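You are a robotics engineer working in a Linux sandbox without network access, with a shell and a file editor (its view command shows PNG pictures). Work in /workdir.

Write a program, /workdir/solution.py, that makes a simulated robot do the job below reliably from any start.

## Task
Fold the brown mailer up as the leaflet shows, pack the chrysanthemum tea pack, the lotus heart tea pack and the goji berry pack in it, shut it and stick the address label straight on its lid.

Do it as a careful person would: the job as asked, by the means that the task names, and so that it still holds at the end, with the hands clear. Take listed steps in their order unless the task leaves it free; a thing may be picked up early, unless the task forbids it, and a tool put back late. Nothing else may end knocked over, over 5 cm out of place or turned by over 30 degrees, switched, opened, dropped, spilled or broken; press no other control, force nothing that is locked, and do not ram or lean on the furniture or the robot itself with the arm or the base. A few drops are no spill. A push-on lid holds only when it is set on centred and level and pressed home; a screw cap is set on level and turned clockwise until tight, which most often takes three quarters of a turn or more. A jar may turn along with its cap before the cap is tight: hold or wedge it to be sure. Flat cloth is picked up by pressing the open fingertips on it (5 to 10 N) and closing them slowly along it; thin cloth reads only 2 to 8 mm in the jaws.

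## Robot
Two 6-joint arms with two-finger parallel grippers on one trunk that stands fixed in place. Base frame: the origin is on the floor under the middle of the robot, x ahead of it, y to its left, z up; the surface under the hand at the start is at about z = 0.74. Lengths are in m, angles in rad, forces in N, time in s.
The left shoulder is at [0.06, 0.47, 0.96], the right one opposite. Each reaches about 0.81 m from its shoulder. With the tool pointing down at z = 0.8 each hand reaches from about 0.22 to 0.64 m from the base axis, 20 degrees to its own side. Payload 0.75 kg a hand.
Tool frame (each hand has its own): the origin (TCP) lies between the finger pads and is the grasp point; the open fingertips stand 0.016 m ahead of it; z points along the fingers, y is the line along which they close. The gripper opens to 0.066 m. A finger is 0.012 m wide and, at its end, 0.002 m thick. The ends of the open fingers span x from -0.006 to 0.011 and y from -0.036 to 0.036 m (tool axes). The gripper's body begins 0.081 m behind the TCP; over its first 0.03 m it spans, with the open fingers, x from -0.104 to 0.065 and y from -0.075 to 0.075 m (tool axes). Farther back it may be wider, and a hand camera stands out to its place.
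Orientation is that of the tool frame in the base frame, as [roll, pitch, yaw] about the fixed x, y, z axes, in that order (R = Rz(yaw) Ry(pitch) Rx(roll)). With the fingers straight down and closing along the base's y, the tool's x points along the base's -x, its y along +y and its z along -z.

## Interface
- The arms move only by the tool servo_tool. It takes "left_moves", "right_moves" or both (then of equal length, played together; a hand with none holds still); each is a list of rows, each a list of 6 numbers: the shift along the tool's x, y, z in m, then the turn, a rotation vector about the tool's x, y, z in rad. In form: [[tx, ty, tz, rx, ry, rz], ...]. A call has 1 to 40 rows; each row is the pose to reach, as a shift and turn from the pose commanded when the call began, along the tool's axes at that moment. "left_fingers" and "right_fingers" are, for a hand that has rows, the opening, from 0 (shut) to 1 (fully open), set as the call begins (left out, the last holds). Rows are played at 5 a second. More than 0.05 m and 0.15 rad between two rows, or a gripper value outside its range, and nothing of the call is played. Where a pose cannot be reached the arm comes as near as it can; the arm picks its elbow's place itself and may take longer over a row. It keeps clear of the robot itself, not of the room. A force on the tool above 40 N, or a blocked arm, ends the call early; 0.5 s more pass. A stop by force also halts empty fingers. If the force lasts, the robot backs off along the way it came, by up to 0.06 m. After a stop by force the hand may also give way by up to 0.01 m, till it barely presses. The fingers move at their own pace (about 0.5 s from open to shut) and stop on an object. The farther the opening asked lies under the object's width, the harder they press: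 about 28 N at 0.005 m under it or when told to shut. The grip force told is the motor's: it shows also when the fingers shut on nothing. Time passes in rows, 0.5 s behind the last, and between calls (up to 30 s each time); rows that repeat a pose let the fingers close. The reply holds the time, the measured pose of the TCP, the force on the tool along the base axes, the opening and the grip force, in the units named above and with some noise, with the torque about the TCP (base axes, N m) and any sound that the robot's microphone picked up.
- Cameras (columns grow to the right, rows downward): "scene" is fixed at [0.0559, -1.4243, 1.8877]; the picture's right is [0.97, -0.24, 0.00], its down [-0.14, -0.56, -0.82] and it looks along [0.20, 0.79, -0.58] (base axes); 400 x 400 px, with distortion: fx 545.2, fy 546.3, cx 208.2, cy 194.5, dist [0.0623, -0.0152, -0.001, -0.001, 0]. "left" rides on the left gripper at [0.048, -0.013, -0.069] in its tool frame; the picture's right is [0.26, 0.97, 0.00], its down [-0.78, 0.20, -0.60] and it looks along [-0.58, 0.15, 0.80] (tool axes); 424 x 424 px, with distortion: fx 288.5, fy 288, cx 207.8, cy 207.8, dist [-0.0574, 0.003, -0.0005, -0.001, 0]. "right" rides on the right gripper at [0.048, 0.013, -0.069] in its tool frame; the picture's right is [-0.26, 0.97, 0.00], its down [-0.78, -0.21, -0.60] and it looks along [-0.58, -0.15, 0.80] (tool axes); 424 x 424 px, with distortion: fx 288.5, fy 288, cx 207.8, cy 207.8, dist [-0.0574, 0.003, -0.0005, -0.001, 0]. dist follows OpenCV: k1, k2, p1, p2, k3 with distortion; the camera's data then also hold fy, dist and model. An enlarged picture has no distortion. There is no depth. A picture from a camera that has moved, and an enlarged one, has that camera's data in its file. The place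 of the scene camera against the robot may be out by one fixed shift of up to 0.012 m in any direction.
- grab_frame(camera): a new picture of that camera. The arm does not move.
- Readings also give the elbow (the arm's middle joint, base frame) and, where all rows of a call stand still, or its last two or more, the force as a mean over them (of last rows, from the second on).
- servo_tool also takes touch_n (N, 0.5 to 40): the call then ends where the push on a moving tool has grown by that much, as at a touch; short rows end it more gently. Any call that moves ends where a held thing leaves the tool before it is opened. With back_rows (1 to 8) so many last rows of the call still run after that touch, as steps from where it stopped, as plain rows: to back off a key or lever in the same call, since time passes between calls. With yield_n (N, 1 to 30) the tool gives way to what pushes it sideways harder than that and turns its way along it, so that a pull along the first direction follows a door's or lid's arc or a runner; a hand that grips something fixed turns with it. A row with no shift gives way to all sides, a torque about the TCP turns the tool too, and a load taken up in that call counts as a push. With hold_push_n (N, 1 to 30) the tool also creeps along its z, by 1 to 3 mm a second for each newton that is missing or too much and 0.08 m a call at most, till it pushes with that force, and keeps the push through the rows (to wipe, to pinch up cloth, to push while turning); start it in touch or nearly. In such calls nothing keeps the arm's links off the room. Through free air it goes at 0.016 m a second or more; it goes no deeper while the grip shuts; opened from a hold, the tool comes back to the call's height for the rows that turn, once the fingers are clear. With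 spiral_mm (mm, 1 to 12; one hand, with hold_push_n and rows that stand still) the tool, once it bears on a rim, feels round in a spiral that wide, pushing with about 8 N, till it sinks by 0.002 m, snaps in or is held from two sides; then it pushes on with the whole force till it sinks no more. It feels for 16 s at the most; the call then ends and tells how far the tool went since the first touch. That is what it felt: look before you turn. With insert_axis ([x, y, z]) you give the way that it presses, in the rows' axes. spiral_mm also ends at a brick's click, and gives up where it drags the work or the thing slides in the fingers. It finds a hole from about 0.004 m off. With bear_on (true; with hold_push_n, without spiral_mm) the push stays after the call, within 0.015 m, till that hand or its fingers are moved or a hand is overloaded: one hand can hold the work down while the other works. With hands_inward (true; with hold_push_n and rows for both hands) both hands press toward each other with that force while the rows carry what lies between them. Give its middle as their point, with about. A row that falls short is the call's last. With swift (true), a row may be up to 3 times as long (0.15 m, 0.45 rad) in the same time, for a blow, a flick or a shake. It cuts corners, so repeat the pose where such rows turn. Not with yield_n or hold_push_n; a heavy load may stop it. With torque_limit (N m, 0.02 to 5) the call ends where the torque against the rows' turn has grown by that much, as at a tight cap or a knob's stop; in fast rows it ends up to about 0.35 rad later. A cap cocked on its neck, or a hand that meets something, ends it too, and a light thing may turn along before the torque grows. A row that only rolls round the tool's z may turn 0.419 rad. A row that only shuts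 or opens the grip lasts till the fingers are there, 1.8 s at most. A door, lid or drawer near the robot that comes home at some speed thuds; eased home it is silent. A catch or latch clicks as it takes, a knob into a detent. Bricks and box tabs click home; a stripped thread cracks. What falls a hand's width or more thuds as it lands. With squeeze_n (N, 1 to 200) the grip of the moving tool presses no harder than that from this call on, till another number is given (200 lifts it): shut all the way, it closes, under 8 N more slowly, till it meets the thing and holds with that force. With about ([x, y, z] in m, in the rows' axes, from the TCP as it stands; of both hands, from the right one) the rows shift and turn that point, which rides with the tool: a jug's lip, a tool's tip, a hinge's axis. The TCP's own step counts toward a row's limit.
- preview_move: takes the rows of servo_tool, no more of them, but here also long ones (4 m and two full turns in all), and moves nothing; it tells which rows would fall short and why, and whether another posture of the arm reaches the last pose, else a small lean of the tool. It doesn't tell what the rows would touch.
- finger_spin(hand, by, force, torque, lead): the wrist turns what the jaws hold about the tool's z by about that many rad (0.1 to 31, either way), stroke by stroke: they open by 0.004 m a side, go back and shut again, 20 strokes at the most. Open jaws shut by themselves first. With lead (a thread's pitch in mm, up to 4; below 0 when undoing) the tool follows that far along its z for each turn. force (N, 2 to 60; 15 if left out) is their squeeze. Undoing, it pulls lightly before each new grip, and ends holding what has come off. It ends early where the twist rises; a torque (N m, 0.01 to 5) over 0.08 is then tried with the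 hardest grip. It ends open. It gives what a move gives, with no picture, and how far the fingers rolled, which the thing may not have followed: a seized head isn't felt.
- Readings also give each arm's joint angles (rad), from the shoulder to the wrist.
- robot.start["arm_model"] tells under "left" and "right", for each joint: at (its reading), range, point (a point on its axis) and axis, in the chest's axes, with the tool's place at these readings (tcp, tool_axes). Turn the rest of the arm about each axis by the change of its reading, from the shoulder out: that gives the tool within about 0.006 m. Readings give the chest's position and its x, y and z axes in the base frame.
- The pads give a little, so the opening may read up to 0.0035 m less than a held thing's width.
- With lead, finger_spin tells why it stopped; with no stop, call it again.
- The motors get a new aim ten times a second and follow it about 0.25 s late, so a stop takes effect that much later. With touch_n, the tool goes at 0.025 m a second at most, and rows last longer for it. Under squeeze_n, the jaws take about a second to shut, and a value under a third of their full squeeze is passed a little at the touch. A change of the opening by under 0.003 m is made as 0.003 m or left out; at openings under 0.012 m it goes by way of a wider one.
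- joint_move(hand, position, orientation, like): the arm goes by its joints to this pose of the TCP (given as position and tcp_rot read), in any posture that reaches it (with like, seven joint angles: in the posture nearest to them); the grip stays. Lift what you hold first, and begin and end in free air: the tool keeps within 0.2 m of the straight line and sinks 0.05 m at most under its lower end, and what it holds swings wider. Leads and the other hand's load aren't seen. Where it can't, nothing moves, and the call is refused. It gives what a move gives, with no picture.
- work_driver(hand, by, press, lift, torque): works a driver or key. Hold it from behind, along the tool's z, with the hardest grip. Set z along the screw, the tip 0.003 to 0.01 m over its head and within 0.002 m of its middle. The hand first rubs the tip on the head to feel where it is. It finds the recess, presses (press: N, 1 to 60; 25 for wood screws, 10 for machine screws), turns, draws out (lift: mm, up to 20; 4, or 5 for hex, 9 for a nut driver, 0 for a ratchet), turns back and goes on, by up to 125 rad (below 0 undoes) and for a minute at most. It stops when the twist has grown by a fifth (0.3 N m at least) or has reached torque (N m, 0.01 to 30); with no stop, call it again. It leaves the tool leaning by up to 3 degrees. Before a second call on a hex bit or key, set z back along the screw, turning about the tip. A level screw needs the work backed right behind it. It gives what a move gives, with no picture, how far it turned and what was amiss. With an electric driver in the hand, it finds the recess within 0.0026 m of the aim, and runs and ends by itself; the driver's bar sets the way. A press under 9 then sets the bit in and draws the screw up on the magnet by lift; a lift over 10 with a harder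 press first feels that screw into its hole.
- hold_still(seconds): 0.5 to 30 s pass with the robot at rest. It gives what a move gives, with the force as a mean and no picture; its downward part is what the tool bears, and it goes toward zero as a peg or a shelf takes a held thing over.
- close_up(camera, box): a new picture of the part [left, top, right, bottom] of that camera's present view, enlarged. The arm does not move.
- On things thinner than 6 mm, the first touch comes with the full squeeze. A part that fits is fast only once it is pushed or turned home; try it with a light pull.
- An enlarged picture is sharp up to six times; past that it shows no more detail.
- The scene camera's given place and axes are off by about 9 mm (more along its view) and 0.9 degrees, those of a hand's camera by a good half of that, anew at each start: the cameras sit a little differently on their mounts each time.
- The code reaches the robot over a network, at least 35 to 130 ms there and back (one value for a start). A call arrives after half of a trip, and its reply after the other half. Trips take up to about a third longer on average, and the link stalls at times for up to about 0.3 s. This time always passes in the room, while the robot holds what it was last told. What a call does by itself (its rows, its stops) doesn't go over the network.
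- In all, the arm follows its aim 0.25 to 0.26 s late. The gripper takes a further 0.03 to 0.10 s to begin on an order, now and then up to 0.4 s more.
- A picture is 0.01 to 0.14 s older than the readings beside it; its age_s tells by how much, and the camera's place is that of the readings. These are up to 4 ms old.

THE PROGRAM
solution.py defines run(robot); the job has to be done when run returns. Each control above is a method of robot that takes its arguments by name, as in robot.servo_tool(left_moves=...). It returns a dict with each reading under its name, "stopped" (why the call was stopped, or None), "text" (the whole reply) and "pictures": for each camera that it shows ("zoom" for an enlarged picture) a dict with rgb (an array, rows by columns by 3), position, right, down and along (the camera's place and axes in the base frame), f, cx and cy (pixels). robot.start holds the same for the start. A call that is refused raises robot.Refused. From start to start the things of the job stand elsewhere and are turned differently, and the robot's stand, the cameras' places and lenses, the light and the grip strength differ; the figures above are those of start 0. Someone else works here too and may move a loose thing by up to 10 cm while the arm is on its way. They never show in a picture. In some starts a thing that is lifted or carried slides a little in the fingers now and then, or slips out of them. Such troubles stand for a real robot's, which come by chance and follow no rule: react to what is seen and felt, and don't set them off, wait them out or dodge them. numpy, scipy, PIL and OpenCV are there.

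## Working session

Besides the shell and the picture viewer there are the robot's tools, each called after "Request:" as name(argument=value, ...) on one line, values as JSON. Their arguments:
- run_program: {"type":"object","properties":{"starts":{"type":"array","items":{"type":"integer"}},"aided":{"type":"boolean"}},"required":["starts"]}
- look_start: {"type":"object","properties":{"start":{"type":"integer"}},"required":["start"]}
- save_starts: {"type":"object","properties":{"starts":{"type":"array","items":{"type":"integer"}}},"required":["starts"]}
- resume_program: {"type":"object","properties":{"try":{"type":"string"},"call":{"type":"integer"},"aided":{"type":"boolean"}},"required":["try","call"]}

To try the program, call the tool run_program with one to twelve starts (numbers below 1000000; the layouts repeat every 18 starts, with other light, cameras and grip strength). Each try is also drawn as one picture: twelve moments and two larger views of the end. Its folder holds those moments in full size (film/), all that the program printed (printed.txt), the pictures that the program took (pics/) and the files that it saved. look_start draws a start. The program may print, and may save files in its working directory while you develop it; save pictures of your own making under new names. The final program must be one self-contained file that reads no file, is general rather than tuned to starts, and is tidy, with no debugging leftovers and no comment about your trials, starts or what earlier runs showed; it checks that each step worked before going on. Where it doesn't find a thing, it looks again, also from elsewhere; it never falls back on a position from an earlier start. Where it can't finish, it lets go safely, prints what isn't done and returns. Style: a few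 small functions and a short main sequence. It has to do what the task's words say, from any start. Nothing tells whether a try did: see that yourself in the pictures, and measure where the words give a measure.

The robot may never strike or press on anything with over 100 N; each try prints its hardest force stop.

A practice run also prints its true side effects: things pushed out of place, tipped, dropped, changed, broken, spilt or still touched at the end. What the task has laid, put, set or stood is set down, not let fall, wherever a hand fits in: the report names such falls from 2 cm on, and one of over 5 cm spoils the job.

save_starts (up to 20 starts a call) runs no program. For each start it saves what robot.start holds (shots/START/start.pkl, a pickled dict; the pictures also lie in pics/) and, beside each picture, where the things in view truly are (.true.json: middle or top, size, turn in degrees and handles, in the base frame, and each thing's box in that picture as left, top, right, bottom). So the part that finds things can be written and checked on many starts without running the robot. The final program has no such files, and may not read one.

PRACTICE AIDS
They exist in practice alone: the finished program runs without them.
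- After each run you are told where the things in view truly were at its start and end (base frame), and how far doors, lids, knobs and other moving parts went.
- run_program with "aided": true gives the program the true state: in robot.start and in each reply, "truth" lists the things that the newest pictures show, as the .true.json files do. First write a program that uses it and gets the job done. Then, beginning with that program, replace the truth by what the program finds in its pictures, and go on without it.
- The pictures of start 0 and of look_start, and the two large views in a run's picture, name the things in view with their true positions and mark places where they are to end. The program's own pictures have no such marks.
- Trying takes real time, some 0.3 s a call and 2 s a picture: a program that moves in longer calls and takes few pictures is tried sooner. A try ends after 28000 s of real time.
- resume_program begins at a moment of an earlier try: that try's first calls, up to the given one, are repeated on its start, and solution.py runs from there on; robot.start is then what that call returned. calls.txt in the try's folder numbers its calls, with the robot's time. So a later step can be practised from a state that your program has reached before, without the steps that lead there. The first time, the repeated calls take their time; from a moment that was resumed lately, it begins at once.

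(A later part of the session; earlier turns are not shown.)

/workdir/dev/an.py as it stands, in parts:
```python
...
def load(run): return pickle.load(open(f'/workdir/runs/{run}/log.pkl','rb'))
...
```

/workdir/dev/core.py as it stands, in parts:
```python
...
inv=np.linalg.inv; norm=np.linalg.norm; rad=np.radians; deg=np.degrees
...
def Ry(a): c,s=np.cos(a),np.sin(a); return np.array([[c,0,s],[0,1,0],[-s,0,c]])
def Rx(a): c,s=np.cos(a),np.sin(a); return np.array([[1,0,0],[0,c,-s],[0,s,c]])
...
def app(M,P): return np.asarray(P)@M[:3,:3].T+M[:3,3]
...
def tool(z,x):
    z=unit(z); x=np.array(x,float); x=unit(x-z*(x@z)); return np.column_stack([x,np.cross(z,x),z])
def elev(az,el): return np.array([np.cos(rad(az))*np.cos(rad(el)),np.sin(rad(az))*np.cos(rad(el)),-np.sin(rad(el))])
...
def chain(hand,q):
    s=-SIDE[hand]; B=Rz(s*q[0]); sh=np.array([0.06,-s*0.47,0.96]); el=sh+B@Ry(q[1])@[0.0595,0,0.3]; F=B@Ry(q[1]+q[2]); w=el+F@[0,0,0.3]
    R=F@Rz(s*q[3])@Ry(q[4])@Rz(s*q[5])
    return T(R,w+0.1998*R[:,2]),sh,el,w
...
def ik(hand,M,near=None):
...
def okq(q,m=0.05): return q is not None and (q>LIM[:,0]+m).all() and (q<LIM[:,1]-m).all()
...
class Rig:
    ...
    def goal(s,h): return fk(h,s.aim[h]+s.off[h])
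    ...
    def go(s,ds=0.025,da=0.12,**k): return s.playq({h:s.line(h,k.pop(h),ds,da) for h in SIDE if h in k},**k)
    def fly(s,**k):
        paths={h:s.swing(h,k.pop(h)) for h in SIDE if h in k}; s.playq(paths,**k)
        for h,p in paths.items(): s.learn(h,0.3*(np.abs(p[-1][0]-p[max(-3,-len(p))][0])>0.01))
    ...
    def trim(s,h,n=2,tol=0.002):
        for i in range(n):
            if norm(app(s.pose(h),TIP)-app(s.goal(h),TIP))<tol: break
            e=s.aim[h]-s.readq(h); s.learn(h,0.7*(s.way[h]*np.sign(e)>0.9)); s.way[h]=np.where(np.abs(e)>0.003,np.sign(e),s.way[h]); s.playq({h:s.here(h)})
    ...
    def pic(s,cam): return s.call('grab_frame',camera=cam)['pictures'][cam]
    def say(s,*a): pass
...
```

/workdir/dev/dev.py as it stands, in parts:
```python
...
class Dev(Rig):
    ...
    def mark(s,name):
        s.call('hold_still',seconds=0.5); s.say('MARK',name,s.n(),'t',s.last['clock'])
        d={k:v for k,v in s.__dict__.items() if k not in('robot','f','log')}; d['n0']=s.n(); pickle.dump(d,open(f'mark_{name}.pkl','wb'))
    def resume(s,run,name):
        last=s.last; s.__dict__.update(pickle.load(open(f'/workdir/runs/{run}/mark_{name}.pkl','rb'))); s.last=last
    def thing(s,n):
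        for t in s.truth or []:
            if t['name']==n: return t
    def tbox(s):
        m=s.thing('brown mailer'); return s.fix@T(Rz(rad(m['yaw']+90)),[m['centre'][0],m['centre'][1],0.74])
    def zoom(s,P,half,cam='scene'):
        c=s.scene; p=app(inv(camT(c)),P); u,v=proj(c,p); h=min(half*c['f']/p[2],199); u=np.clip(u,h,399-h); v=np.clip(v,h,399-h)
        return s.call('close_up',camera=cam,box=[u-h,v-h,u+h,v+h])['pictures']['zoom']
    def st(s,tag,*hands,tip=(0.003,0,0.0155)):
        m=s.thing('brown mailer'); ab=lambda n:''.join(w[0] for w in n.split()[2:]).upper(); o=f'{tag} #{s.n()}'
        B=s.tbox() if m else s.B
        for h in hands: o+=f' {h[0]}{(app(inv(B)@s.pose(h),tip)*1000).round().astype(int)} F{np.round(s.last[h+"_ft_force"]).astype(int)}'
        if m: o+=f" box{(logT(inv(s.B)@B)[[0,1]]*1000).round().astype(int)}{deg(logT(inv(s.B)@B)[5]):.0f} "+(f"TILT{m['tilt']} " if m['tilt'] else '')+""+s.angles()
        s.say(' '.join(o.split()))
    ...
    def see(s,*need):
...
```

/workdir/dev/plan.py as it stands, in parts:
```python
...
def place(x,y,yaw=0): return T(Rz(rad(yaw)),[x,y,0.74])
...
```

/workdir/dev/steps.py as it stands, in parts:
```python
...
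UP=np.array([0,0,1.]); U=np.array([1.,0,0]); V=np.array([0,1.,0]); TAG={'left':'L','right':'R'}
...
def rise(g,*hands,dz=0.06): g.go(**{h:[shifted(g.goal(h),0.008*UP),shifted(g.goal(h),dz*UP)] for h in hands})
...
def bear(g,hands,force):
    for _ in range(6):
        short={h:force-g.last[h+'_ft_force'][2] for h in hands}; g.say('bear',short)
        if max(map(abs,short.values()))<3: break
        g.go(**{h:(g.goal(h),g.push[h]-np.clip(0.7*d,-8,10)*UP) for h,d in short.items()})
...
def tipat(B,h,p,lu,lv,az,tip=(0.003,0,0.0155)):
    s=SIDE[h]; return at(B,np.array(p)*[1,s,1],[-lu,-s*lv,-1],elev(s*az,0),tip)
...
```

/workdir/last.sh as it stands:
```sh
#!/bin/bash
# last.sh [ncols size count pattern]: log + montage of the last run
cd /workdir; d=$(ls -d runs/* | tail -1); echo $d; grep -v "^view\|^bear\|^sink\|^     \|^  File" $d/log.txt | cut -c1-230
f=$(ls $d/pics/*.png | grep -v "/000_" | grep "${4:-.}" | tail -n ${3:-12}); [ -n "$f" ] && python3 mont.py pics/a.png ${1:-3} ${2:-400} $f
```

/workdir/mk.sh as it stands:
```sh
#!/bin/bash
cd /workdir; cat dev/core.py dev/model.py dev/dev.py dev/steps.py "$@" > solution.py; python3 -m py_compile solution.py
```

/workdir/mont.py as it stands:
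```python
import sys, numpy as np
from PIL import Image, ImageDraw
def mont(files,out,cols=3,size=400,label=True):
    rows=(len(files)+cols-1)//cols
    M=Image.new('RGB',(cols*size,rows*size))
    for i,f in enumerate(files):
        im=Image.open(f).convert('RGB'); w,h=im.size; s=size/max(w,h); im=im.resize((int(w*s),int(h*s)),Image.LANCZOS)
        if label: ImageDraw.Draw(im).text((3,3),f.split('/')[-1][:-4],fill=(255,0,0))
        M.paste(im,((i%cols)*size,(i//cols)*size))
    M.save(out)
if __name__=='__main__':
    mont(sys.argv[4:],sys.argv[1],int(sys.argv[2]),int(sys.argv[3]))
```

```bash
cd /workdir; cat dev/plan.py | head -110; python3 - <<'E'
import json,glob,numpy as np
for n in range(18):
    T={}
    for f in glob.glob(f'shots/{n}/pics/*.true.json'):
        d=json.load(open(f)); d=d if isinstance(d,list) else d.get('things',d)
        for t in d: T[t['name']]=t
    if n==0: print([ (k) for k in T if 'mailer' not in k]); print([T[k] for k in T if 'label' in k])
    l=T.get('address label'); m=T['brown mailer']; b=[T[k] for k in T if 'board' in k]
    print(n,'box',np.round(m['centre'][:2],3),round(m['yaw']+90),'label',l and (np.round(l['centre'][:2],3),round(l['yaw']+90)),'board',b and (np.round(b[0]['centre'][:2],3),round(b[0]['yaw'])), [(k[:5],np.round(T[k]['centre'][:2],2).tolist()) for k in T if not any(w in k for w in ('mailer','label','pack','board'))])
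E
```

```text
"""fast offline clearance"""
from viz import *
from functools import lru_cache
UP=np.array([0,0,1.]); U=np.array([1.,0,0]); V=np.array([0,1.,0]); TAG={'left':'L','right':'R'}
def place(x,y,yaw=0): return T(Rz(rad(yaw)),[x,y,0.74])
@lru_cache(None)
def hulls(h,w):
    P=parts(h,w); out={}
    for k,v in P.items():
        E=np.unique(ConvexHull(v).equations.round(6),axis=0); out[k]=(E,v,surface(v,0.012))
    return out
def cloud(B,ang):
    F=frames(ang); P=[app(B@F[n],grid(n)) for n in PANELS]; return np.vstack(P),np.concatenate([[i]*len(p) for i,p in enumerate(P)])
PN=list(PANELS); ROOM=[265]
def gaps(B,ang,h,M,w=0.,other=None,C=None,tipfree=0.014):
    """sorted list (gap mm, what); points within tipfree of a finger tip are left out"""
    P,I=C or cloud(B,ang); Q=app(inv(M),P); out=[]
    keep=np.minimum(norm(Q-[0.003,w/2,0.0155],axis=1),norm(Q-[0.003,-w/2,0.0155],axis=1))>tipfree
    keep&=norm(Q-[0,0,-0.08],axis=1)<0.2; Q=Q[keep]; I=I[keep]
    q=ik(h,M)
    if not okq(q): out.append((-50,'REACH'))
    else:
        wr=chain(h,q)[3]; out.append((min(60,(0.604-norm(wr-[0.06,SIDE[h]*0.47,0.96]))*1000),'reach'))
        if abs(q[4])<0.25: out.append((abs(q[4])*40,'sing'))
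        out.append((min(60,(3.05-abs(q[5]))*100),'roll'))
    for k,(E,v,S) in hulls(h,round(w,3)).items():
        if len(Q):
            d=(Q@E[:,:3].T+E[:,3]).max(1); i=d.argmin(); out.append((d[i]*1000-1.5,f'{k[:4]}-{PN[I[i]]}'))
        W=app(M,S)
        if 'fing' in k: out.append((app(M,v[4:])[:,2].min()*1000-740,'fing-table'))
        else: out.append((W[:,2].min()*1000-740,k+'-table'))
        out.append((np.maximum(W[:,0]-0.16,W[:,2]-0.833).min()*1000-20,k+'-platform'))
        if ROOM:
            Wb=app(inv(B),W)*1000; out.append((np.maximum(ROOM[0]-np.abs(Wb[:,1]),Wb[:,2]-82).min(),k+'-feeder')); out.append((np.maximum(np.maximum(90-Wb[:,0],165-np.abs(Wb[:,1])),Wb[:,2]-25).min(),k+'-packs'))
        if other is not None:
            Wo=app(inv(other[0]),W); out+=[((Wo@Eo[:,:3].T+Eo[:,3]).max(1).min()*1000-15,f'{k[:4]}-OTHER.{ko[:4]}') for ko,(Eo,_,_) in hulls(OTHER[h],round(other[1],3)).items()]
    return sorted(out)
def show(tag,G,lim=12):
    seen={}
    for d,k in G:
        if d<lim: seen.setdefault(k,d)
    print(tag,' '.join(f'{k}:{d:.0f}' for k,d in list(seen.items())[:6]) or f'ok {G[0][1]}:{G[0][0]:.0f}')
def lean(B,p,lu,lv,az,tip=(0.003,0,0.0155)):
    """tool whose body leans by lu, lv (tangents); x axis toward azimuth az"""
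    return at(B,p,[-lu,-lv,-1],elev(az,0),tip)
def search(B,ang,h,p,w=0.,other=None,tip=(0.003,0,0.0155),azs=range(0,360,30),L=np.arange(-1,1.01,0.25),top=5,skip=()):
    C=cloud(B,ang); R=[]
    for az in azs:
        best=None
        for lu in L:
            for lv in L:
                M=lean(B,p,lu,lv,az,tip)
                if not okq(ik(h,M)): continue
                G=[g for g in gaps(B,ang,h,M,w,other,C) if not any(s in g[1] for s in skip)]; sc=min(d*(3 if k.startswith('fing') and d>0 else 1) for d,k in G)
                if best is None or sc>best[0]: best=(sc,az,lu,lv,G)
        if best: R.append(best)
    for sc,az,lu,lv,G in sorted(R,key=lambda r:-r[0])[:top]: show(f'  {sc:.0f} az{az} lu{lu:.2f} lv{lv:.2f}',G,20)
def score(G,k=2.5): return min(min(d*(k if n.startswith('fing') and d>0 else 1) for d,n in G),25)
def path_search(B,keys,h,w=0.,other=None,tip=(0.003,0,0.0155),azs=range(0,360,30),L=np.arange(-.9,.91,.3),top=3,skip=()):
    """keys: list of (ang,p)"""
    R=[]; Cs=[cloud(B,k[0]) for k in keys]
    for az in azs:
        row=[]
        for (ang,p,*sk),C in zip(keys,Cs):
            def f(lu,lv):
                M=lean(B,p,lu,lv,az,tip)
                if not okq(ik(h,M)) or np.hypot(lu,lv)>1.1: return -99,lu,lv,[]
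                G=[g for g in gaps(B,ang,h,M,w,other,C) if not any(s in g[1] for s in list(skip)+sk)]; return score(G)-0.5*np.hypot(lu,lv),lu,lv,G
            b=max((f(a,c) for a in L for c in L),key=lambda r:r[0])
            for d in (0.15,0.07): b=max([b]+[f(b[1]+i*d,b[2]+j*d) for i in (-1,0,1) for j in (-1,0,1) if i or j],key=lambda r:r[0])
            row.append(b)
        R.append((min(b[0] for b in row),az,row))
    for sc,az,row in sorted(R,key=lambda r:-r[0])[:top]:
        print(f'az{az} {sc:.0f}')
        for b in row: show(f'   {b[0]:.0f} ({b[1]:.2f},{b[2]:.2f})',b[3][:3],20)
def _cand(a):
    B,ang,p,h,w,other,tip,azs,LU,LV,skip=a; C=cloud(B,ang); out=[]
    for az in azs:
        for lu in LU:
            for lv in LV:
                if np.hypot(lu,lv)>2.1: continue
                t=tip(tool([-lu,-lv,-1],elev(az,0)),ang) if callable(tip) else tip; M=lean(B,p,lu,lv,az,t); q=ik(h,M)
                if not okq(q,0.15) or q[4]<0.3: continue
                G=[g for g in gaps(B,ang,h,M,w,other,C) if not any(s in g[1] for s in skip)]; out.append((score(G),az,lu,lv,q,G[:4],M))
    return out
def dp(B,keys,h,w=0.,other=None,tip=(0.003,0,0.0155),azs=range(-30,301,30),LU=np.arange(-.8,.81,.2),LV=np.arange(-.4,1.01,.2),skip=(),cap=12,turn=4.,top=2):
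    """keys: (ang,p,*skip). best chain of (az,lu,lv)"""
    from multiprocessing import Pool
    global _tip
    with Pool(2) as P: S=P.map(_cand,[(B,k[0],k[1],h,w,other,tip,azs,LU,LV,tuple(skip)+tuple(k[2:])) for k in keys])
    pen=lambda c:np.array([max(0,cap-x[0])**2/10 for x in c]); cost=pen(S[0]); back=[]
    for a,b in zip(S,S[1:]):
        D=np.array([x[4] for x in a])[:,None]-np.array([x[4] for x in b])[None]; t=cost[:,None]+turn*(D[...,3:]**2).sum(-1); back.append(t.argmin(0)); cost=t.min(0)+pen(b)
    used=[]
    for i in np.argsort(cost):
        ch=[i]
        for bk in back[::-1]: ch.append(bk[ch[-1]])
        ch=[S[j][k] for j,k in enumerate(ch[::-1])]
        if any(abs(ch[0][1]-u[0])<50 and abs(ch[-1][1]-u[1])<50 for u in used): continue
        used.append((ch[0][1],ch[-1][1])); print(f'cost {cost[i]:.1f}')
        for c in ch: show(f'   az{c[1]} ({c[2]:.1f},{c[3]:.1f})',c[5],15)
        if len(used)>=top: break
['chrysanthemum tea pack', 'lotus heart tea pack', 'goji berry pack', 'address label', 'tea board']
[{'name': 'address label', 'centre': [0.323, -0.41, 0.815], 'size': [0.06, 0.085, 0.0], 'yaw': -99.0, 'tilt': 0, 'foot_top_z': [0.814, 0.816]}]
0 box [ 0.306 -0.049] 14 label (array([ 0.323, -0.41 ]), -9) board (array([0.426, 0.327]), -85) []
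1 box [0.359 0.017] -30 label (array([ 0.42, -0.42]), 9) board [] []
2 box [ 0.311 -0.026] -16 label (array([ 0.331, -0.409]), -19) board (array([0.44 , 0.367]), 100) []
3 box [ 0.328 -0.001] -4 label (array([ 0.382, -0.39 ]), 11) board [] []
4 box [0.327 0.01 ] 25 label (array([ 0.311, -0.344]), 4) board [] []
5 box [ 0.277 -0.013] 0 label (array([ 0.308, -0.415]), -31) board (array([0.457, 0.364]), -139) []
6 box [0.312 0.101] -6 label (array([ 0.339, -0.233]), -18) board [] []
7 box [0.302 0.036] 22 label (array([ 0.371, -0.346]), -12) board [] []
8 box [0.319 0.044] 19 label (array([ 0.387, -0.363]), -6) board (array([0.511, 0.332]), 77) []
9 box [0.331 0.136] -29 label (array([ 0.327, -0.232]), 23) board [] []
10 box [0.288 0.102] -11 label None board [] []
11 box [ 0.354 -0.093] 27 label (array([ 0.374, -0.466]), -17) board [] []
12 box [0.289 0.011] 14 label (array([ 0.339, -0.479]), 9) board (array([0.423, 0.348]), -177) []
13 box [ 0.325 -0.067] -10 label (array([ 0.309, -0.412]), 20) board (array([0.469, 0.359]), -5) []
14 box [ 0.298 -0.014] -12 label (array([ 0.322, -0.411]), 18) board (array([0.463, 0.393]), -165) []
15 box [0.275 0.037] 24 label (array([ 0.347, -0.357]), 34) board [] []
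16 box [ 0.361 -0.053] 13 label (array([ 0.403, -0.399]), 32) board (array([0.476, 0.374]), 126) []
17 box [0.364 0.033] -7 label (array([ 0.414, -0.374]), -4) board (array([0.492, 0.449]), -154) []
```

```bash
cd /workdir; cat > dev/p1.py <<'E'
from plan import *
np.set_printoptions(precision=2,suppress=True,linewidth=200)
Ls=[(.323,-.41,-9),(.42,-.42,9),(.331,-.409,-19),(.382,-.39,11),(.311,-.344,4),(.308,-.415,-31),(.339,-.233,-18),(.327,-.232,23),(.374,-.466,-17),(.339,-.479,9),(.309,-.412,20),(.347,-.357,34)]
def at(B,p,z,x,tip=(0.003,0,0.0155)):
    R=tool(z,x); return B@T(R,np.array(p)/1000-R@tip)
for az,el in ((70,15),(45,20),(30,30),(0,60)):
    print(az,el)
    for l in Ls:
        M=at(place(*l),[-32,0,75],elev(az,el),elev(az-90,0)); q=ik('right',M); w=chain('right',q)[3]
        print('  ',l,q,okq(q),w,round(norm(w-[.06,-.47,.96]),3))
E
cd dev; python3 p1.py; sed -n 1,40p viz.py
```

```text
70 15
   (0.323, -0.41, -9) [-0.73  0.64  2.69  1.39  1.27  1.39] True [ 0.19 -0.59  0.87] 0.194
   (0.42, -0.42, 9) [-0.51  0.68  2.15  1.19  1.42  1.87] True [ 0.35 -0.63  0.87] 0.339
   (0.331, -0.409, -19) [-0.69  0.68  2.78  1.65  1.32  1.23] True [ 0.17 -0.56  0.87] 0.165
   (0.382, -0.39, 11) [-0.47  0.64  2.3   1.21  1.38  1.76] True [ 0.32 -0.6   0.87] 0.3
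   (0.311, -0.344, 4) [-0.44  0.63  2.67  1.45  1.29  1.4 ] True [ 0.22 -0.55  0.87] 0.197
   (0.308, -0.415, -31) [-0.79  0.89  2.94  1.82  1.43  0.88] True [ 0.12 -0.53  0.87] 0.12
   (0.339, -0.233, -18) [0.62 0.67 2.77 2.87 1.6  1.49] True [ 0.18 -0.39  0.87] 0.171
   (0.327, -0.232, 23) [0.07 0.62 2.44 1.57 1.31 1.65] True [ 0.31 -0.45  0.87] 0.262
   (0.374, -0.466, -17) [-0.77  0.62  2.54  1.45  1.31  1.55] True [ 0.22 -0.62  0.87] 0.235
   (0.339, -0.479, 9) [-0.82  0.65  2.26  0.91  1.45  1.76] True [ 0.26 -0.69  0.87] 0.312
   (0.309, -0.412, 20) [-0.64  0.63  2.36  0.9   1.4   1.69] True [ 0.28 -0.63  0.87] 0.284
   (0.347, -0.357, 34) [-0.34  0.68  2.15  0.95  1.49  1.83] True [ 0.37 -0.58  0.87] 0.338
45 20
   (0.323, -0.41, -9) [-0.66  0.74  2.97  1.99  1.42  1.01] True [ 0.13 -0.52  0.89] 0.11
   (0.42, -0.42, 9) [-0.51  0.54  2.49  1.64  1.21  1.69] True [ 0.27 -0.59  0.89] 0.248
   (0.331, -0.409, -19) [-0.25  0.9   3.03  2.46  1.84  1.08] True [ 0.12 -0.48  0.89] 0.093
   (0.382, -0.39, 11) [-0.48  0.53  2.63  1.69  1.22  1.55] True [ 0.23 -0.56  0.89] 0.21
   (0.311, -0.344, 4) [-0.31  0.72  2.96  2.09  1.47  1.07] True [ 0.14 -0.5   0.89] 0.114
   (0.308, -0.415, -31) [ 0.82  1.13  3.08 -2.5   2.12  2.16] False [ 0.08 -0.44  0.89] 0.079
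   (0.339, -0.233, -18) [ 1.17  0.54  2.71 -2.47  1.31  1.65] True [ 0.13 -0.31  0.89] 0.186
   (0.327, -0.232, 23) [0.24 0.55 2.74 2.23 1.31 1.45] True [ 0.22 -0.43  0.89] 0.179
   (0.374, -0.466, -17) [-0.65  0.59  2.84  2.08  1.35  1.3 ] True [ 0.16 -0.55  0.89] 0.148
   (0.339, -0.479, 9) [-0.95  0.53  2.57  1.24  1.24  1.61] True [ 0.19 -0.65  0.89] 0.228
   (0.309, -0.412, 20) [-0.8   0.53  2.66  1.22  1.2   1.52] True [ 0.19 -0.61  0.89] 0.201
   (0.347, -0.357, 34) [-0.44  0.54  2.48  1.28  1.25  1.69] True [ 0.28 -0.57  0.89] 0.252
30 30
   (0.323, -0.41, -9) [0.02 0.59 3.11 2.84 1.58 1.39] False [ 0.12 -0.47  0.92] 0.068
   (0.42, -0.42, 9) [-0.37  0.35  2.67  2.03  0.99  1.69] True [ 0.24 -0.54  0.92] 0.198
   (0.331, -0.409, -19) [ 0.6   0.5   3.08 -2.79  1.46  1.74] False [ 0.12 -0.43  0.92] 0.079
   (0.382, -0.39, 11) [-0.3   0.34  2.81  2.13  1.05  1.57] True [ 0.21 -0.52  0.92] 0.159
   (0.311, -0.344, 4) [0.34 0.52 3.09 2.92 1.5  1.46] False [ 0.12 -0.45  0.92] 0.076
   (0.308, -0.415, -31) [ 1.16  0.43  3.03 -2.11  1.19  1.89] True [ 0.09 -0.39  0.92] 0.093
   (0.339, -0.233, -18) [ 1.27  0.37  2.58 -1.97  0.96  1.37] True [ 0.13 -0.26  0.92] 0.224
   (0.327, -0.232, 23) [0.57 0.34 2.84 2.79 1.08 1.56] True [ 0.18 -0.39  0.92] 0.151
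   (0.374, -0.466, -17) [-0.25  0.38  2.97  2.71  1.24  1.47] True [ 0.16 -0.5   0.92] 0.111
   (0.339, -0.479, 9) [-0.91  0.34  2.78  1.54  1.05  1.6 ] True [ 0.16 -0.6   0.92] 0.168
   (0.309, -0.412, 20) [-0.77  0.35  2.87  1.54  1.04  1.48] True [ 0.16 -0.56  0.92] 0.14
   (0.347, -0.357, 34) [-0.38  0.35  2.69  1.58  1.04  1.69] True [ 0.24 -0.54  0.92] 0.194
0 60
   (0.323, -0.41, -9) [ 0.59 -0.16  2.81 -1.32  0.36  0.41] True [ 0.19 -0.39  1.  ] 0.157
   (0.42, -0.42, 9) [ 0.14  0.03  2.57  0.4   0.02 -1.99] True [ 0.28 -0.44  1.  ] 0.228
   (0.331, -0.409, -19) [ 0.66 -0.09  2.73 -1.17  0.47  0.48] True [ 0.2  -0.36  1.  ] 0.182
   (0.382, -0.39, 11) [ 0.3  -0.05  2.67 -1.69  0.05  0.21] True [ 0.24 -0.41  1.  ] 0.197
   (0.311, -0.344, 4) [ 0.82 -0.13  2.77 -1.31  0.36  0.4 ] True [ 0.17 -0.35  1.  ] 0.168
   (0.308, -0.415, -31) [ 0.78 -0.07  2.71 -0.99  0.62  0.62] True [ 0.19 -0.34  1.  ] 0.188
   (0.339, -0.233, -18) [ 1.09  0.25  2.22 -0.8   0.76  0.46] True [ 0.21 -0.19  1.  ] 0.322
   (0.327, -0.232, 23) [ 0.94  0.05  2.54 -1.24  0.27  0.13] True [ 0.2  -0.28  1.  ] 0.235
   (0.374, -0.466, -17) [ 0.26 -0.06  2.69 -1.37  0.27  0.29] True [ 0.24 -0.42  1.  ] 0.192
   (0.339, -0.479, 9) [-0.2  -0.19  2.84  1.6   0.17  2.81] True [ 0.2 -0.5  1. ] 0.149
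   (0.309, -0.412, 20) [ 0.11 -0.28  2.92  1.66  0.12  2.84] True [ 0.18 -0.46  1.  ] 0.125
   (0.347, -0.357, 34) [ 0.22 -0.1   2.74  1.52  0.19  2.86] True [ 0.23 -0.43  1.  ] 0.179
import sys; sys.path.insert(0,'/workdir/dev')
from core import *
exec(open('/workdir/dev/model.py').read())
from scipy.spatial import ConvexHull, cKDTree
np.set_printoptions(precision=2,suppress=True,linewidth=200)
def bx(x,y,z): return np.array([[a,b,c] for a in x for b in y for c in z],float)
def parts(h,w):
    w=w*500; P={}
    for s in (1,-1):
        P['finger%d'%s]=np.vstack([bx([-2,8],[s*w,s*(w+2)],[15.5]),bx([-27,22],[s*(w+7),s*(w+33)],[-55]),bx([-27,22],[s*(w+7),s*(w+35)],[-81])])
    P['rail']=bx([-28,25],[-75,75],[-111,-81]); P['motor']=bx([-40,35],[-38,38],[-165,-111]); P['wrist']=bx([-30,30],[-30,30],[-215,-165])
    P['d405']=bx([-104,-28],[-24,24],[-135,-85]); P['cam']=bx([42,66],[-SIDE[h]*15-12,-SIDE[h]*15+12],[-95,-66])
    return {k:v/1000 for k,v in P.items()}
def solids(h,M,w,q=None):
    S={k:app(M,v) for k,v in parts(h,w).items()}
    if q is not None:
        _,sh,el,wr=chain(h,q); R=tool(wr-el,[0.01,0,1]); S['forearm']=app(T(R,el),bx([-.025,.025],[-.03,.03],[0,0.3]))
    return S
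def surface(V,step=0.005):
    out=[V]
    for t in ConvexHull(V).simplices:
        a,b,c=V[t]; n=int(max(norm(a-b),norm(a-c),norm(b-c))/step)+1; i,j=np.mgrid[:n+1,:n+1]; k=i+j<=n
        out.append(a+np.outer(i[k]/n,b-a)+np.outer(j[k]/n,c-a))
    return np.vstack(out)
_G={}
def grid(name,step=3):
    if name not in _G:
        P=np.array(PANELS[name][3],np.float32); lo=P.min(0); hi=P.max(0)
        G=[(u,v) for u in np.arange(lo[0],hi[0],step*2) for v in np.arange(lo[1],hi[1],step*2) if cv2.pointPolygonTest(P,(float(u),float(v)),False)>=0]
        for a,b in zip(P,np.roll(P,1,0)): G+=list(np.linspace(a,b,int(norm(a-b)/2)+2))
        _G[name]=np.c_[np.array(G),np.full(len(G),1.5)]/1000
    return _G[name]
def sdist(V,P):
    E=ConvexHull(V).equations; return (P@E[:,:3].T+E[:,3]).max(1).min()
def clear(B,ang,hands,lim=0.008):
    """list of near things: hands={h:(M,w)}"""
    F=frames(ang); out=[]; S={}
    for h,(M,w) in hands.items():
        q=ik(h,M)
        if not okq(q): out.append(f'{h[0]}:REACH {q}'); q=None
```

```bash
cd /workdir; cat > dev/e.py <<'E'
def main(g):
    g.resume('060_start3','shut'); h='right'
    L=g.fix@place(.382,-.39,-79+90); H=lambda p,el=14:at(L,p,elev(80,el),elev(-10,0))
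    def lab(tag):
        g.zoom(app(g.goal(h),TIP),0.07); g.pic(h); t=g.thing('address label'); g.st(tag,h); g.say('  ',g.last[h+'_width'],t and {k:v for k,v in t.items() if k not in('name','box')})
    g.fly(right=[H([-50,0,220],60),H([-45,-55,130],30)],right_fingers=0.5); g.go(right=H([-42,-50,75])); g.trim(h); lab('ready')
    g.go(right=H([-33,3,75])); g.trim(h); lab('in')
    g.go(squeeze_n=200,right=[H([-33,3,75])]*4,right_fingers=0); lab('shut'); g.mark('pinch')
    for p in ([-30,3,90],[-22,3,110],[-10,3,135],[0,3,170]): g.go(ds=0.005,right=H(p)); lab('peel')
    g.mark('peeled')
E
./mk.sh dev/e.py
```

```text
(no output)
```

Request:
resume_program(try="060_start3", call=606, aided=true)

```text
start 3: the program ran to its end; ended at 816 s after 24 calls; force stops 0; side effects: tp label is still touched; picture: runs/062_start3/film.png
truly, at the start (base frame, m): brown mailer middle [0.328, -0.001, 0.741], turned -94.0 degrees; chrysanthemum tea pack middle [0.521, 0.203, 0.756], turned -4.0 degrees; brown mailer inside top [0.332, -0.001, 0.743], turned -94.0 degrees; lotus heart tea pack middle [0.532, 0.29, 0.756], turned -11.0 degrees; goji berry pack middle [0.543, 0.378, 0.756], turned -5.0 degrees; address label middle [0.382, -0.39, 0.815], turned -79.0 degrees; brown mailer left inner wall middle [0.34, 0.201, 0.742], turned to -0.0 degrees (shut 90.0, open 0.0); brown mailer left wall top middle [0.338, 0.165, 0.742], turned to -0.0 degrees (shut 90.0, open 0.0); brown mailer left outer wall middle [0.336, 0.13, 0.741], turned to 0.0 degrees (shut 90.0, open 0.0); brown mailer right front ear middle [0.23, -0.117, 0.741], turned to -0.0 degrees (shut 90.0, open 0.0); brown mailer right outer wall middle [0.32, -0.132, 0.741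], turned to 0.0 degrees (shut 90.0, open 0.0); brown mailer front wall middle [0.237, 0.005, 0.741], turned to 0.0 degrees (shut 90.0, open 0.0); brown mailer right wall top middle [0.318, -0.168, 0.741], turned to -0.0 degrees (shut 90.0, open 0.0); brown mailer left back ear middle [0.425, 0.114, 0.741], turned to 0.0 degrees (shut 90.0, open 0.0); brown mailer left front ear middle [0.245, 0.125, 0.741], turned to -0.0 degrees (shut 90.0, open 0.0); brown mailer right inner wall middle [0.316, -0.203, 0.741], turned to -0.0 degrees (shut 90.0, open 0.0)
truly, at the end (base frame, m): brown mailer middle [0.325, -0.036, 0.741], turned -90.0 degrees; goji berry pack middle [0.538, 0.314, 0.756], turned 3.0 degrees; address label middle [0.415, -0.384, 0.907], turned -79.0 degrees; label feeder middle [0.422, -0.383, 0.777], turned -79.0 degrees; brown mailer left wall top middle [0.325, 0.059, 0.806], turned to 92.1 degrees (shut 90.0, open 0.0); brown mailer left lid wing middle [0.325, 0.051, 0.78], turned to 89.1 degrees (shut 90.0, open 0.0); brown mailer left outer wall middle [0.325, 0.062, 0.774], turned to 89.6 degrees (shut 90.0, open 0.0); brown mailer left inner wall middle [0.325, 0.055, 0.774], turned to 87.2 degrees (shut 90.0, open 0.0); brown mailer lid middle [0.325, -0.036, 0.804], turned to 91.1 degrees (shut 90.0, open 0.0); brown mailer front wall middle [0.266, -0.037, 0.774], turned to 89.2 degrees (shut 90.0, open 0.0); orange t-shirt middle [0.587, -0.558, 0.772], its own corners (two of the hem, then the upper outer ends) [[0.583, -0.479, 0.741], [0.591, -0.551, 0.741], [0.489, -0.607, 0.741], [0.664, -0.503, 0.741]], the middle of its top edge [0.564, -0.642, 0.745], 20% lying open; brown mailer right wall top middle [0.326, -0.131, 0.806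], turned to 93.6 degrees (shut 90.0, open 0.0); brown mailer back wall middle [0.383, -0.036, 0.774], turned to 91.1 degrees (shut 90.0, open 0.0); brown mailer right outer wall middle [0.326, -0.135, 0.774], turned to 89.6 degrees (shut 90.0, open 0.0); brown mailer right inner wall middle [0.326, -0.128, 0.774], turned to 85.8 degrees (shut 90.0, open 0.0); tea board middle [0.532, 0.29, 0.744], turned -7.0 degrees
truly, parts that move: brown mailer left inner wall turns from 90 (shut) to 0 (open) degrees: -0 at the start, -0 to 87.2 on the way, 87.2 at the end; brown mailer left wall top turns from 90 (shut) to 0 (open) degrees: -0 at the start, -0 to 92.1 on the way, 92.1 at the end; brown mailer left outer wall turns from 90 (shut) to 0 (open) degrees: 0 at the start, 0 to 89.6 on the way, 89.6 at the end; brown mailer right front ear turns from 90 (shut) to 0 (open) degrees: -0 at the start, -0 to -0 on the way, -0 at the end; brown mailer right outer wall turns from 90 (shut) to 0 (open) degrees: 0 at the start, 0 to 89.6 on the way, 89.6 at the end; brown mailer front wall turns from 90 (shut) to 0 (open) degrees: 0 at the start, 0 to 89.2 on the way, 89.2 at the end; brown mailer right wall top turns from 90 (shut) to 0 (open) degrees: -0 at the start, -0 to 93.6 on the way, 93.6 at the end; brown mailer left back ear turns from 90 (shut) to 0 (open) degrees: 0 at the start, 0 to 0 on the way, 0 at the end
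```

```bash
cd /workdir; ./last.sh 4 330 14 | cut -c1-200 | tail -30
```

```text
runs/062_start3
ready #610 r[ 25 -412 74] F[-4 3 2]
   0.033 {'centre': [0.382, -0.39, 0.815], 'size': [0.06, 0.085, 0.0], 'yaw': -79.0, 'tilt': 0, 'foot_top_z': [0.814, 0.816]}
in #613 r[ 24 -358 75] F[ 4 -2 -4]
   0.033 {'centre': [0.382, -0.39, 0.815], 'size': [0.06, 0.085, 0.0], 'yaw': -79.0, 'tilt': 0, 'foot_top_z': [0.814, 0.816]}
shut #616 r[ 24 -357 76] F[ 4 -2 -1]
   0.0 {'centre': [0.382, -0.389, 0.821], 'size': [0.06, 0.085, 0.0], 'yaw': -79.0, 'tilt': 14, 'foot_top_z': [0.815, 0.826]}
MARK pinch 617 t 807.8
peel #620 r[ 27 -357 90] F[ 0 -1 -3]
   0.0 {'centre': [0.384, -0.39, 0.827], 'size': [0.06, 0.085, 0.0], 'yaw': -78.0, 'tilt': 16, 'foot_top_z': [0.815, 0.84]}
peel #623 r[ 35 -355 111] F[-2 1 -2]
   0.0 {'centre': [0.392, -0.389, 0.848], 'size': [0.06, 0.085, 0.0], 'yaw': -79.0, 'tilt': 17, 'foot_top_z': [0.835, 0.861]}
peel #626 r[ 47 -353 135] F[-2 0 -3] box[0 0]0 back=91 front=89 innerR=86 lid=91 outerL=90 outerR=90 topL=92 topR=94 wingL=89
   0.0 {'centre': [0.404, -0.386, 0.871], 'size': [0.06, 0.085, 0.0], 'yaw': -78.0, 'tilt': 17, 'foot_top_z': [0.858, 0.885]}
peel #629 r[ 57 -351 170] F[-2 0 -3] box[0 0]0 back=91 front=89 innerL=87 innerR=86 lid=91 outerL=90 outerR=90 topL=92 topR=94 wingL=89
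   0.0 {'centre': [0.415, -0.384, 0.907], 'size': [0.06, 0.085, 0.0], 'yaw': -79.0, 'tilt': 17, 'foot_top_z': [0.894, 0.92]}
MARK peeled 630 t 816.1
```

View /workdir/pics/a.png

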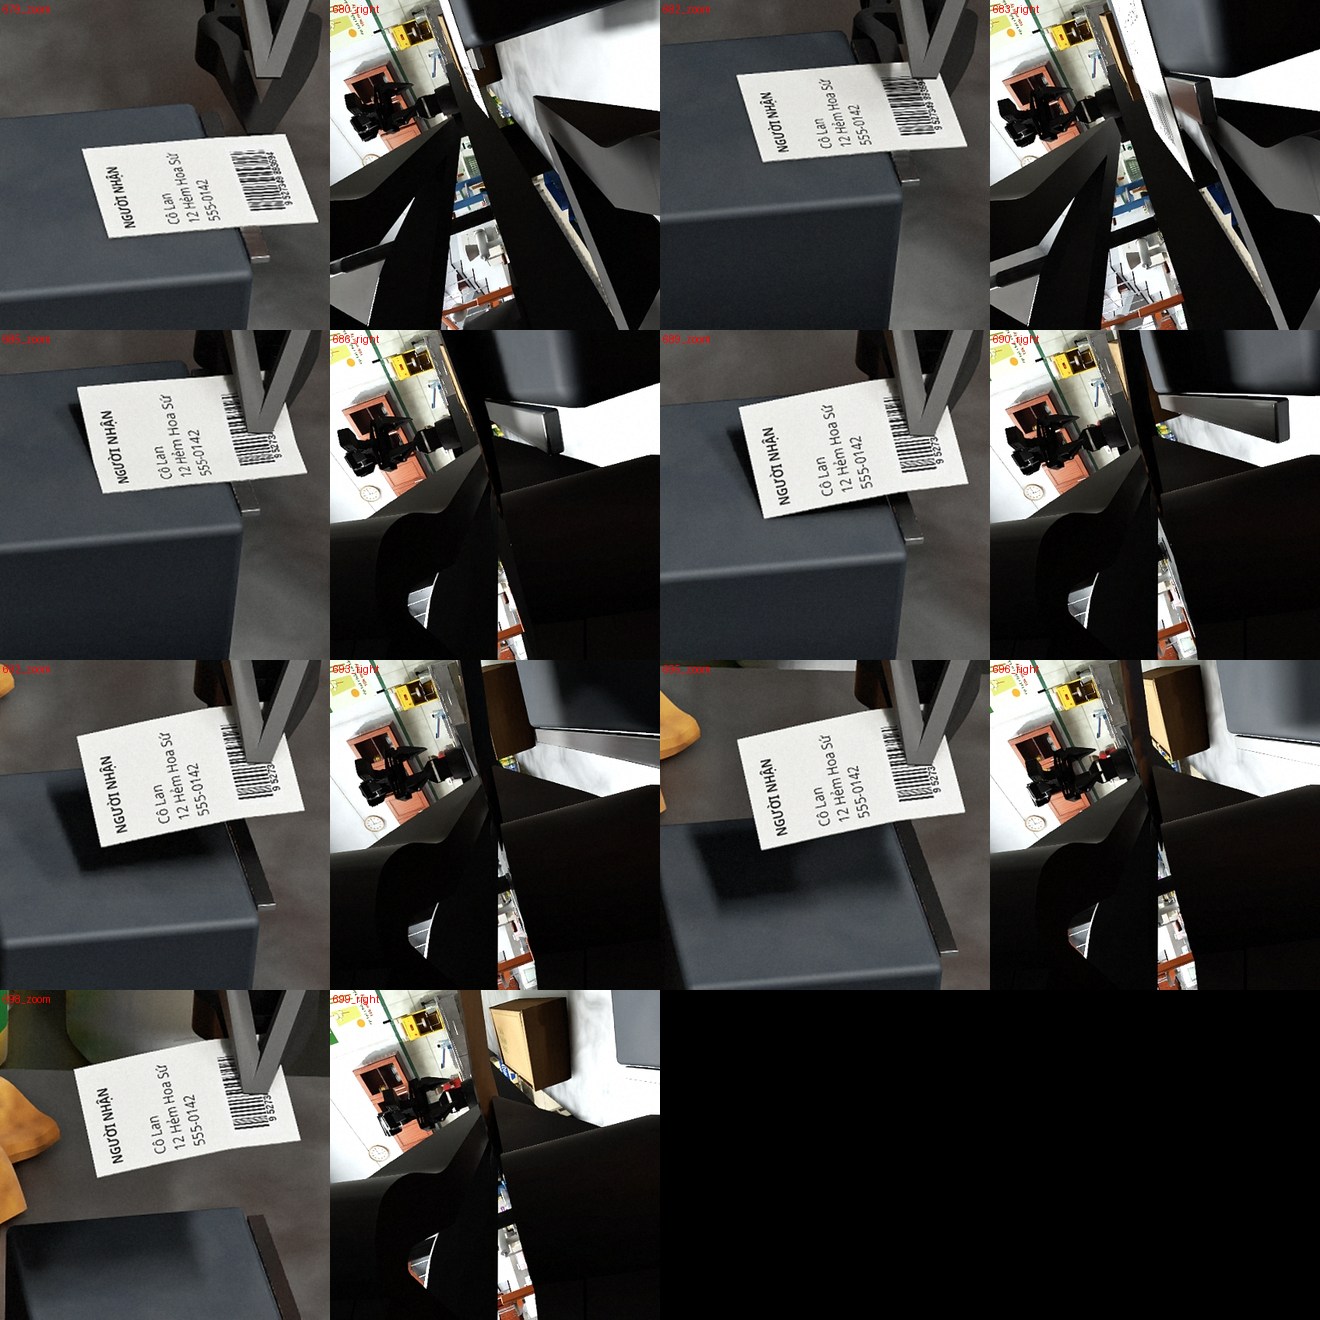

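```bash
cd /workdir; cat > dev/e.py <<'E'
def main(g):
    g.resume('062_start3','peeled'); h='right'; o='left'; B=g.see(); R0=tool(elev(80,0),elev(-10,0))
    def H(p,pitch,roll): R=Ry(rad(pitch))@Rx(-rad(roll))@R0; return at(B,p,R[:,2],R[:,0])
    def lab(tag):
        g.zoom(app(B,[0,-0.03,0.07]),0.09); t=g.thing('address label'); g.st(tag,h,o); g.say('  ',g.last[h+'_width'],t and ((app(inv(g.tbox())@g.fix,t['centre'])*1000).round(),t['yaw']+90,t['tilt'],t['foot_top_z']))
    P=lambda u,z,v=20:tipat(B,o,[u,-v,z],0,0.5,-90)
    g.go(right=[H([-26,-120,170],10,10),H([-26,-17,130],22,5)]); g.fly(left=P(28,140,-20),left_fingers=0); g.trim(h); lab('above')
    g.go(ds=0.005,right=H([-26,-17,99],22,5)); lab('touch')
    g.go(left=P(28,80)); g.go(ds=0.005,left=[P(28,69),(P(28,69),-4*UP)]); bear(g,[o],9); lab('pressed'); g.mark('laid')
    g.go(ds=0.005,right=H([-31,-17,84],12,14)); lab('low')
    g.go(right=[H([-31,-17,84],12,14)]*3,right_fingers=0.12); lab('open')
    for p in ([-33,-30,84],[-35,-45,82],[-38,-65,80],[-45,-110,100]): g.go(ds=0.005,right=H(p,12,18)); lab('out')
    for u in (8,-12,-32): g.go(left=[P(u+20,80),P(u,80)]); g.go(ds=0.005,left=[P(u,69),(P(u,69),-4*UP)]); bear(g,[o],9); lab('dab')
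    rise(g,o); lab('end')
E
./mk.sh dev/e.py
```

```text
(no output)
```

Request:
resume_program(try="062_start3", call=630, aided=true)

```text
start 3: the program ran to its end; ended at 830 s after 11 calls; force stops 0; side effects: tp label is still touched; picture: runs/063_start3/film.png
truly, at the start (base frame, m): brown mailer middle [0.328, -0.001, 0.741], turned -94.0 degrees; chrysanthemum tea pack middle [0.521, 0.203, 0.756], turned -4.0 degrees; brown mailer inside top [0.332, -0.001, 0.743], turned -94.0 degrees; lotus heart tea pack middle [0.532, 0.29, 0.756], turned -11.0 degrees; goji berry pack middle [0.543, 0.378, 0.756], turned -5.0 degrees; address label middle [0.382, -0.39, 0.815], turned -79.0 degrees; brown mailer left inner wall middle [0.34, 0.201, 0.742], turned to -0.0 degrees (shut 90.0, open 0.0); brown mailer left wall top middle [0.338, 0.165, 0.742], turned to -0.0 degrees (shut 90.0, open 0.0); brown mailer left outer wall middle [0.336, 0.13, 0.741], turned to 0.0 degrees (shut 90.0, open 0.0); brown mailer right front ear middle [0.23, -0.117, 0.741], turned to -0.0 degrees (shut 90.0, open 0.0); brown mailer right outer wall middle [0.32, -0.132, 0.741], turned to 0.0 degrees (shut 90.0, open 0.0); brown mailer front wall middle [0.237, 0.005, 0.741], turned to 0.0 degrees (shut 90.0, open 0.0); brown mailer right wall top middle [0.318, -0.168, 0.741], turned to -0.0 degrees (shut 90.0, open 0.0); brown mailer left back ear middle [0.425, 0.114, 0.741], turned to 0.0 degrees (shut 90.0, open 0.0); brown mailer left front ear middle [0.245, 0.125, 0.741], turned to -0.0 degrees (shut 90.0, open 0.0); brown mailer right inner wall middle [0.316, -0.203, 0.741], turned to -0.0 degrees (shut 90.0, open 0.0)
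truly, at the end (base frame, m): goji berry pack middle [0.538, 0.314, 0.756], turned 3.0 degrees; address label middle [0.325, -0.057, 0.825], turned -88.0 degrees; brown mailer lid middle [0.325, -0.037, 0.804], turned to 91.1 degrees (shut 90.0, open 0.0); brown mailer back wall middle [0.383, -0.036, 0.774], turned to 91.1 degrees (shut 90.0, open 0.0); brown mailer right wall top middle [0.325, -0.132, 0.806], turned to 93.6 degrees (shut 90.0, open 0.0); brown mailer front wall middle [0.265, -0.037, 0.774], turned to 89.2 degrees (shut 90.0, open 0.0); brown mailer right inner wall middle [0.325, -0.128, 0.774], turned to 85.8 degrees (shut 90.0, open 0.0); brown mailer right outer wall middle [0.325, -0.135, 0.774], turned to 89.6 degrees (shut 90.0, open 0.0); brown mailer left lid wing middle [0.325, 0.051, 0.78], turned to 89.1 degrees (shut 90.0, open 0.0); brown mailer left wall top middle [0.324, 0.059, 0.806], turned to 92.1 degrees (shut 90.0, open 0.0); brown mailer left inner wall middle [0.324, 0.055, 0.774], turned to 87.2 degrees (shut 90.0, open 0.0); brown mailer left outer wall middle [0.324, 0.062, 0.774], turned to 89.6 degrees (shut 90.0, open 0.0); label feeder middle [0.422, -0.383, 0.777], turned -79.0 degrees; tea board middle [0.532, 0.29, 0.744], turned -7.0 degrees; mailer leaflet middle [0.804, -0.096, 0.873], turned -108.0 degrees
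truly, parts that move: brown mailer left inner wall turns from 90 (shut) to 0 (open) degrees: -0 at the start, -0 to 87.2 on the way, 87.2 at the end; brown mailer left wall top turns from 90 (shut) to 0 (open) degrees: -0 at the start, -0 to 92.1 on the way, 92.1 at the end; brown mailer left outer wall turns from 90 (shut) to 0 (open) degrees: 0 at the start, 0 to 89.6 on the way, 89.6 at the end; brown mailer right front ear turns from 90 (shut) to 0 (open) degrees: -0 at the start, -0 to -0 on the way, -0 at the end; brown mailer right outer wall turns from 90 (shut) to 0 (open) degrees: 0 at the start, 0 to 89.6 on the way, 89.6 at the end; brown mailer front wall turns from 90 (shut) to 0 (open) degrees: 0 at the start, 0 to 89.2 on the way, 89.2 at the end; brown mailer right wall top turns from 90 (shut) to 0 (open) degrees: -0 at the start, -0 to 93.6 on the way, 93.6 at the end; brown mailer left back ear turns from 90 (shut) to 0 (open) degrees: 0 at the start, 0 to 0 on the way, 0 at the end
```

```bash
cd /workdir; ./last.sh 5 280 15 | sed 's/back=.*//' | cut -c1-200 | tail -34
```

```text
runs/063_start3
above #635 r[-26 -17 129] F[ 1 -1 -4] l[ 30 22 139] F[-5 6 0] box[0 0]0 
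   0.0 (array([  1., -21., 115.]), 2.0, 29, [0.833, 0.877])
touch #637 r[-28 -16 98] F[-3 -2 3] l[ 30 22 140] F[-4 4 0] box[0 0]0 
   0.0 (array([  0., -20.,  86.]), 3.0, 24, [0.807, 0.845])
pressed #641 r[-25 -17 97] F[0 0 0] l[ 27 -23 71] F[ 0 -1 7]
Traceback (most recent call last):
TypeError: 'NoneType' object is not subscriptable
```

```bash
cd /workdir; sed -i 's/app(inv(g.tbox())@g.fix,t\[/app(inv(B)@g.fix,t[/' dev/e.py; grep -c "inv(B)@g.fix" dev/e.py; ./mk.sh dev/e.py; ls runs | tail -2
```

```text
1
062_start3
063_start3
```

Request:
resume_program(try="062_start3", call=630, aided=true)

```text
start 3: the program ran to its end; ended at 851 s after 37 calls; force stops 0; side effects: none; picture: runs/064_start3/film.png
truly, at the start (base frame, m): brown mailer middle [0.328, -0.001, 0.741], turned -94.0 degrees; chrysanthemum tea pack middle [0.521, 0.203, 0.756], turned -4.0 degrees; brown mailer inside top [0.332, -0.001, 0.743], turned -94.0 degrees; lotus heart tea pack middle [0.532, 0.29, 0.756], turned -11.0 degrees; goji berry pack middle [0.543, 0.378, 0.756], turned -5.0 degrees; address label middle [0.382, -0.39, 0.815], turned -79.0 degrees; brown mailer left inner wall middle [0.34, 0.201, 0.742], turned to -0.0 degrees (shut 90.0, open 0.0); brown mailer left wall top middle [0.338, 0.165, 0.742], turned to -0.0 degrees (shut 90.0, open 0.0); brown mailer left outer wall middle [0.336, 0.13, 0.741], turned to 0.0 degrees (shut 90.0, open 0.0); brown mailer right front ear middle [0.23, -0.117, 0.741], turned to -0.0 degrees (shut 90.0, open 0.0); brown mailer right outer wall middle [0.32, -0.132, 0.741], turned to 0.0 degrees (shut 90.0, open 0.0); brown mailer front wall middle [0.237, 0.005, 0.741], turned to 0.0 degrees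 (shut 90.0, open 0.0); brown mailer right wall top middle [0.318, -0.168, 0.741], turned to -0.0 degrees (shut 90.0, open 0.0); brown mailer left back ear middle [0.425, 0.114, 0.741], turned to 0.0 degrees (shut 90.0, open 0.0); brown mailer left front ear middle [0.245, 0.125, 0.741], turned to -0.0 degrees (shut 90.0, open 0.0); brown mailer right inner wall middle [0.316, -0.203, 0.741], turned to -0.0 degrees (shut 90.0, open 0.0)
truly, at the end (base frame, m): brown mailer middle [0.324, -0.036, 0.741], turned -90.0 degrees; goji berry pack middle [0.538, 0.314, 0.756], turned 3.0 degrees; address label middle [0.32, -0.056, 0.806], turned -90.0 degrees; brown mailer right wall top middle [0.324, -0.131, 0.806], turned to 93.6 degrees (shut 90.0, open 0.0); brown mailer lid middle [0.325, -0.036, 0.804], turned to 91.5 degrees (shut 90.0, open 0.0); brown mailer right outer wall middle [0.325, -0.134, 0.774], turned to 89.6 degrees (shut 90.0, open 0.0); brown mailer right lid wing middle [0.326, -0.123, 0.78], turned to 89.1 degrees (shut 90.0, open 0.0); brown mailer right inner wall middle [0.324, -0.127, 0.774], turned to 85.8 degrees (shut 90.0, open 0.0); brown mailer front wall middle [0.265, -0.036, 0.774], turned to 89.4 degrees (shut 90.0, open 0.0); brown mailer left wall top middle [0.324, 0.06, 0.806], turned to 92.1 degrees (shut 90.0, open 0.0); brown mailer back wall middle [0.383, -0.035, 0.774], turned to 90.8 degrees (shut 90.0, open 0.0); brown mailer left lid wing middle [0.325, 0.052, 0.78], turned to 89.1 degrees (shut 90.0, open 0.0); brown mailer left inner wall middle [0.324, 0.056, 0.774], turned to 87.3 degrees (shut 90.0, open 0.0); brown mailer left outer wall middle [0.324, 0.063, 0.774], turned to 89.6 degrees (shut 90.0, open 0.0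); label feeder middle [0.422, -0.383, 0.777], turned -79.0 degrees; tea board middle [0.532, 0.29, 0.744], turned -7.0 degrees
truly, parts that move: brown mailer left inner wall turns from 90 (shut) to 0 (open) degrees: -0 at the start, -0 to 87.3 on the way, 87.3 at the end; brown mailer left wall top turns from 90 (shut) to 0 (open) degrees: -0 at the start, -0 to 92.1 on the way, 92.1 at the end; brown mailer left outer wall turns from 90 (shut) to 0 (open) degrees: 0 at the start, 0 to 89.6 on the way, 89.6 at the end; brown mailer right front ear turns from 90 (shut) to 0 (open) degrees: -0 at the start, -0 to -0 on the way, -0 at the end; brown mailer right outer wall turns from 90 (shut) to 0 (open) degrees: 0 at the start, 0 to 89.6 on the way, 89.6 at the end; brown mailer front wall turns from 90 (shut) to 0 (open) degrees: 0 at the start, 0 to 89.4 on the way, 89.4 at the end; brown mailer right wall top turns from 90 (shut) to 0 (open) degrees: -0 at the start, -0 to 93.6 on the way, 93.6 at the end; brown mailer left back ear turns from 90 (shut) to 0 (open) degrees: 0 at the start, 0 to 0 on the way, 0 at the end
```

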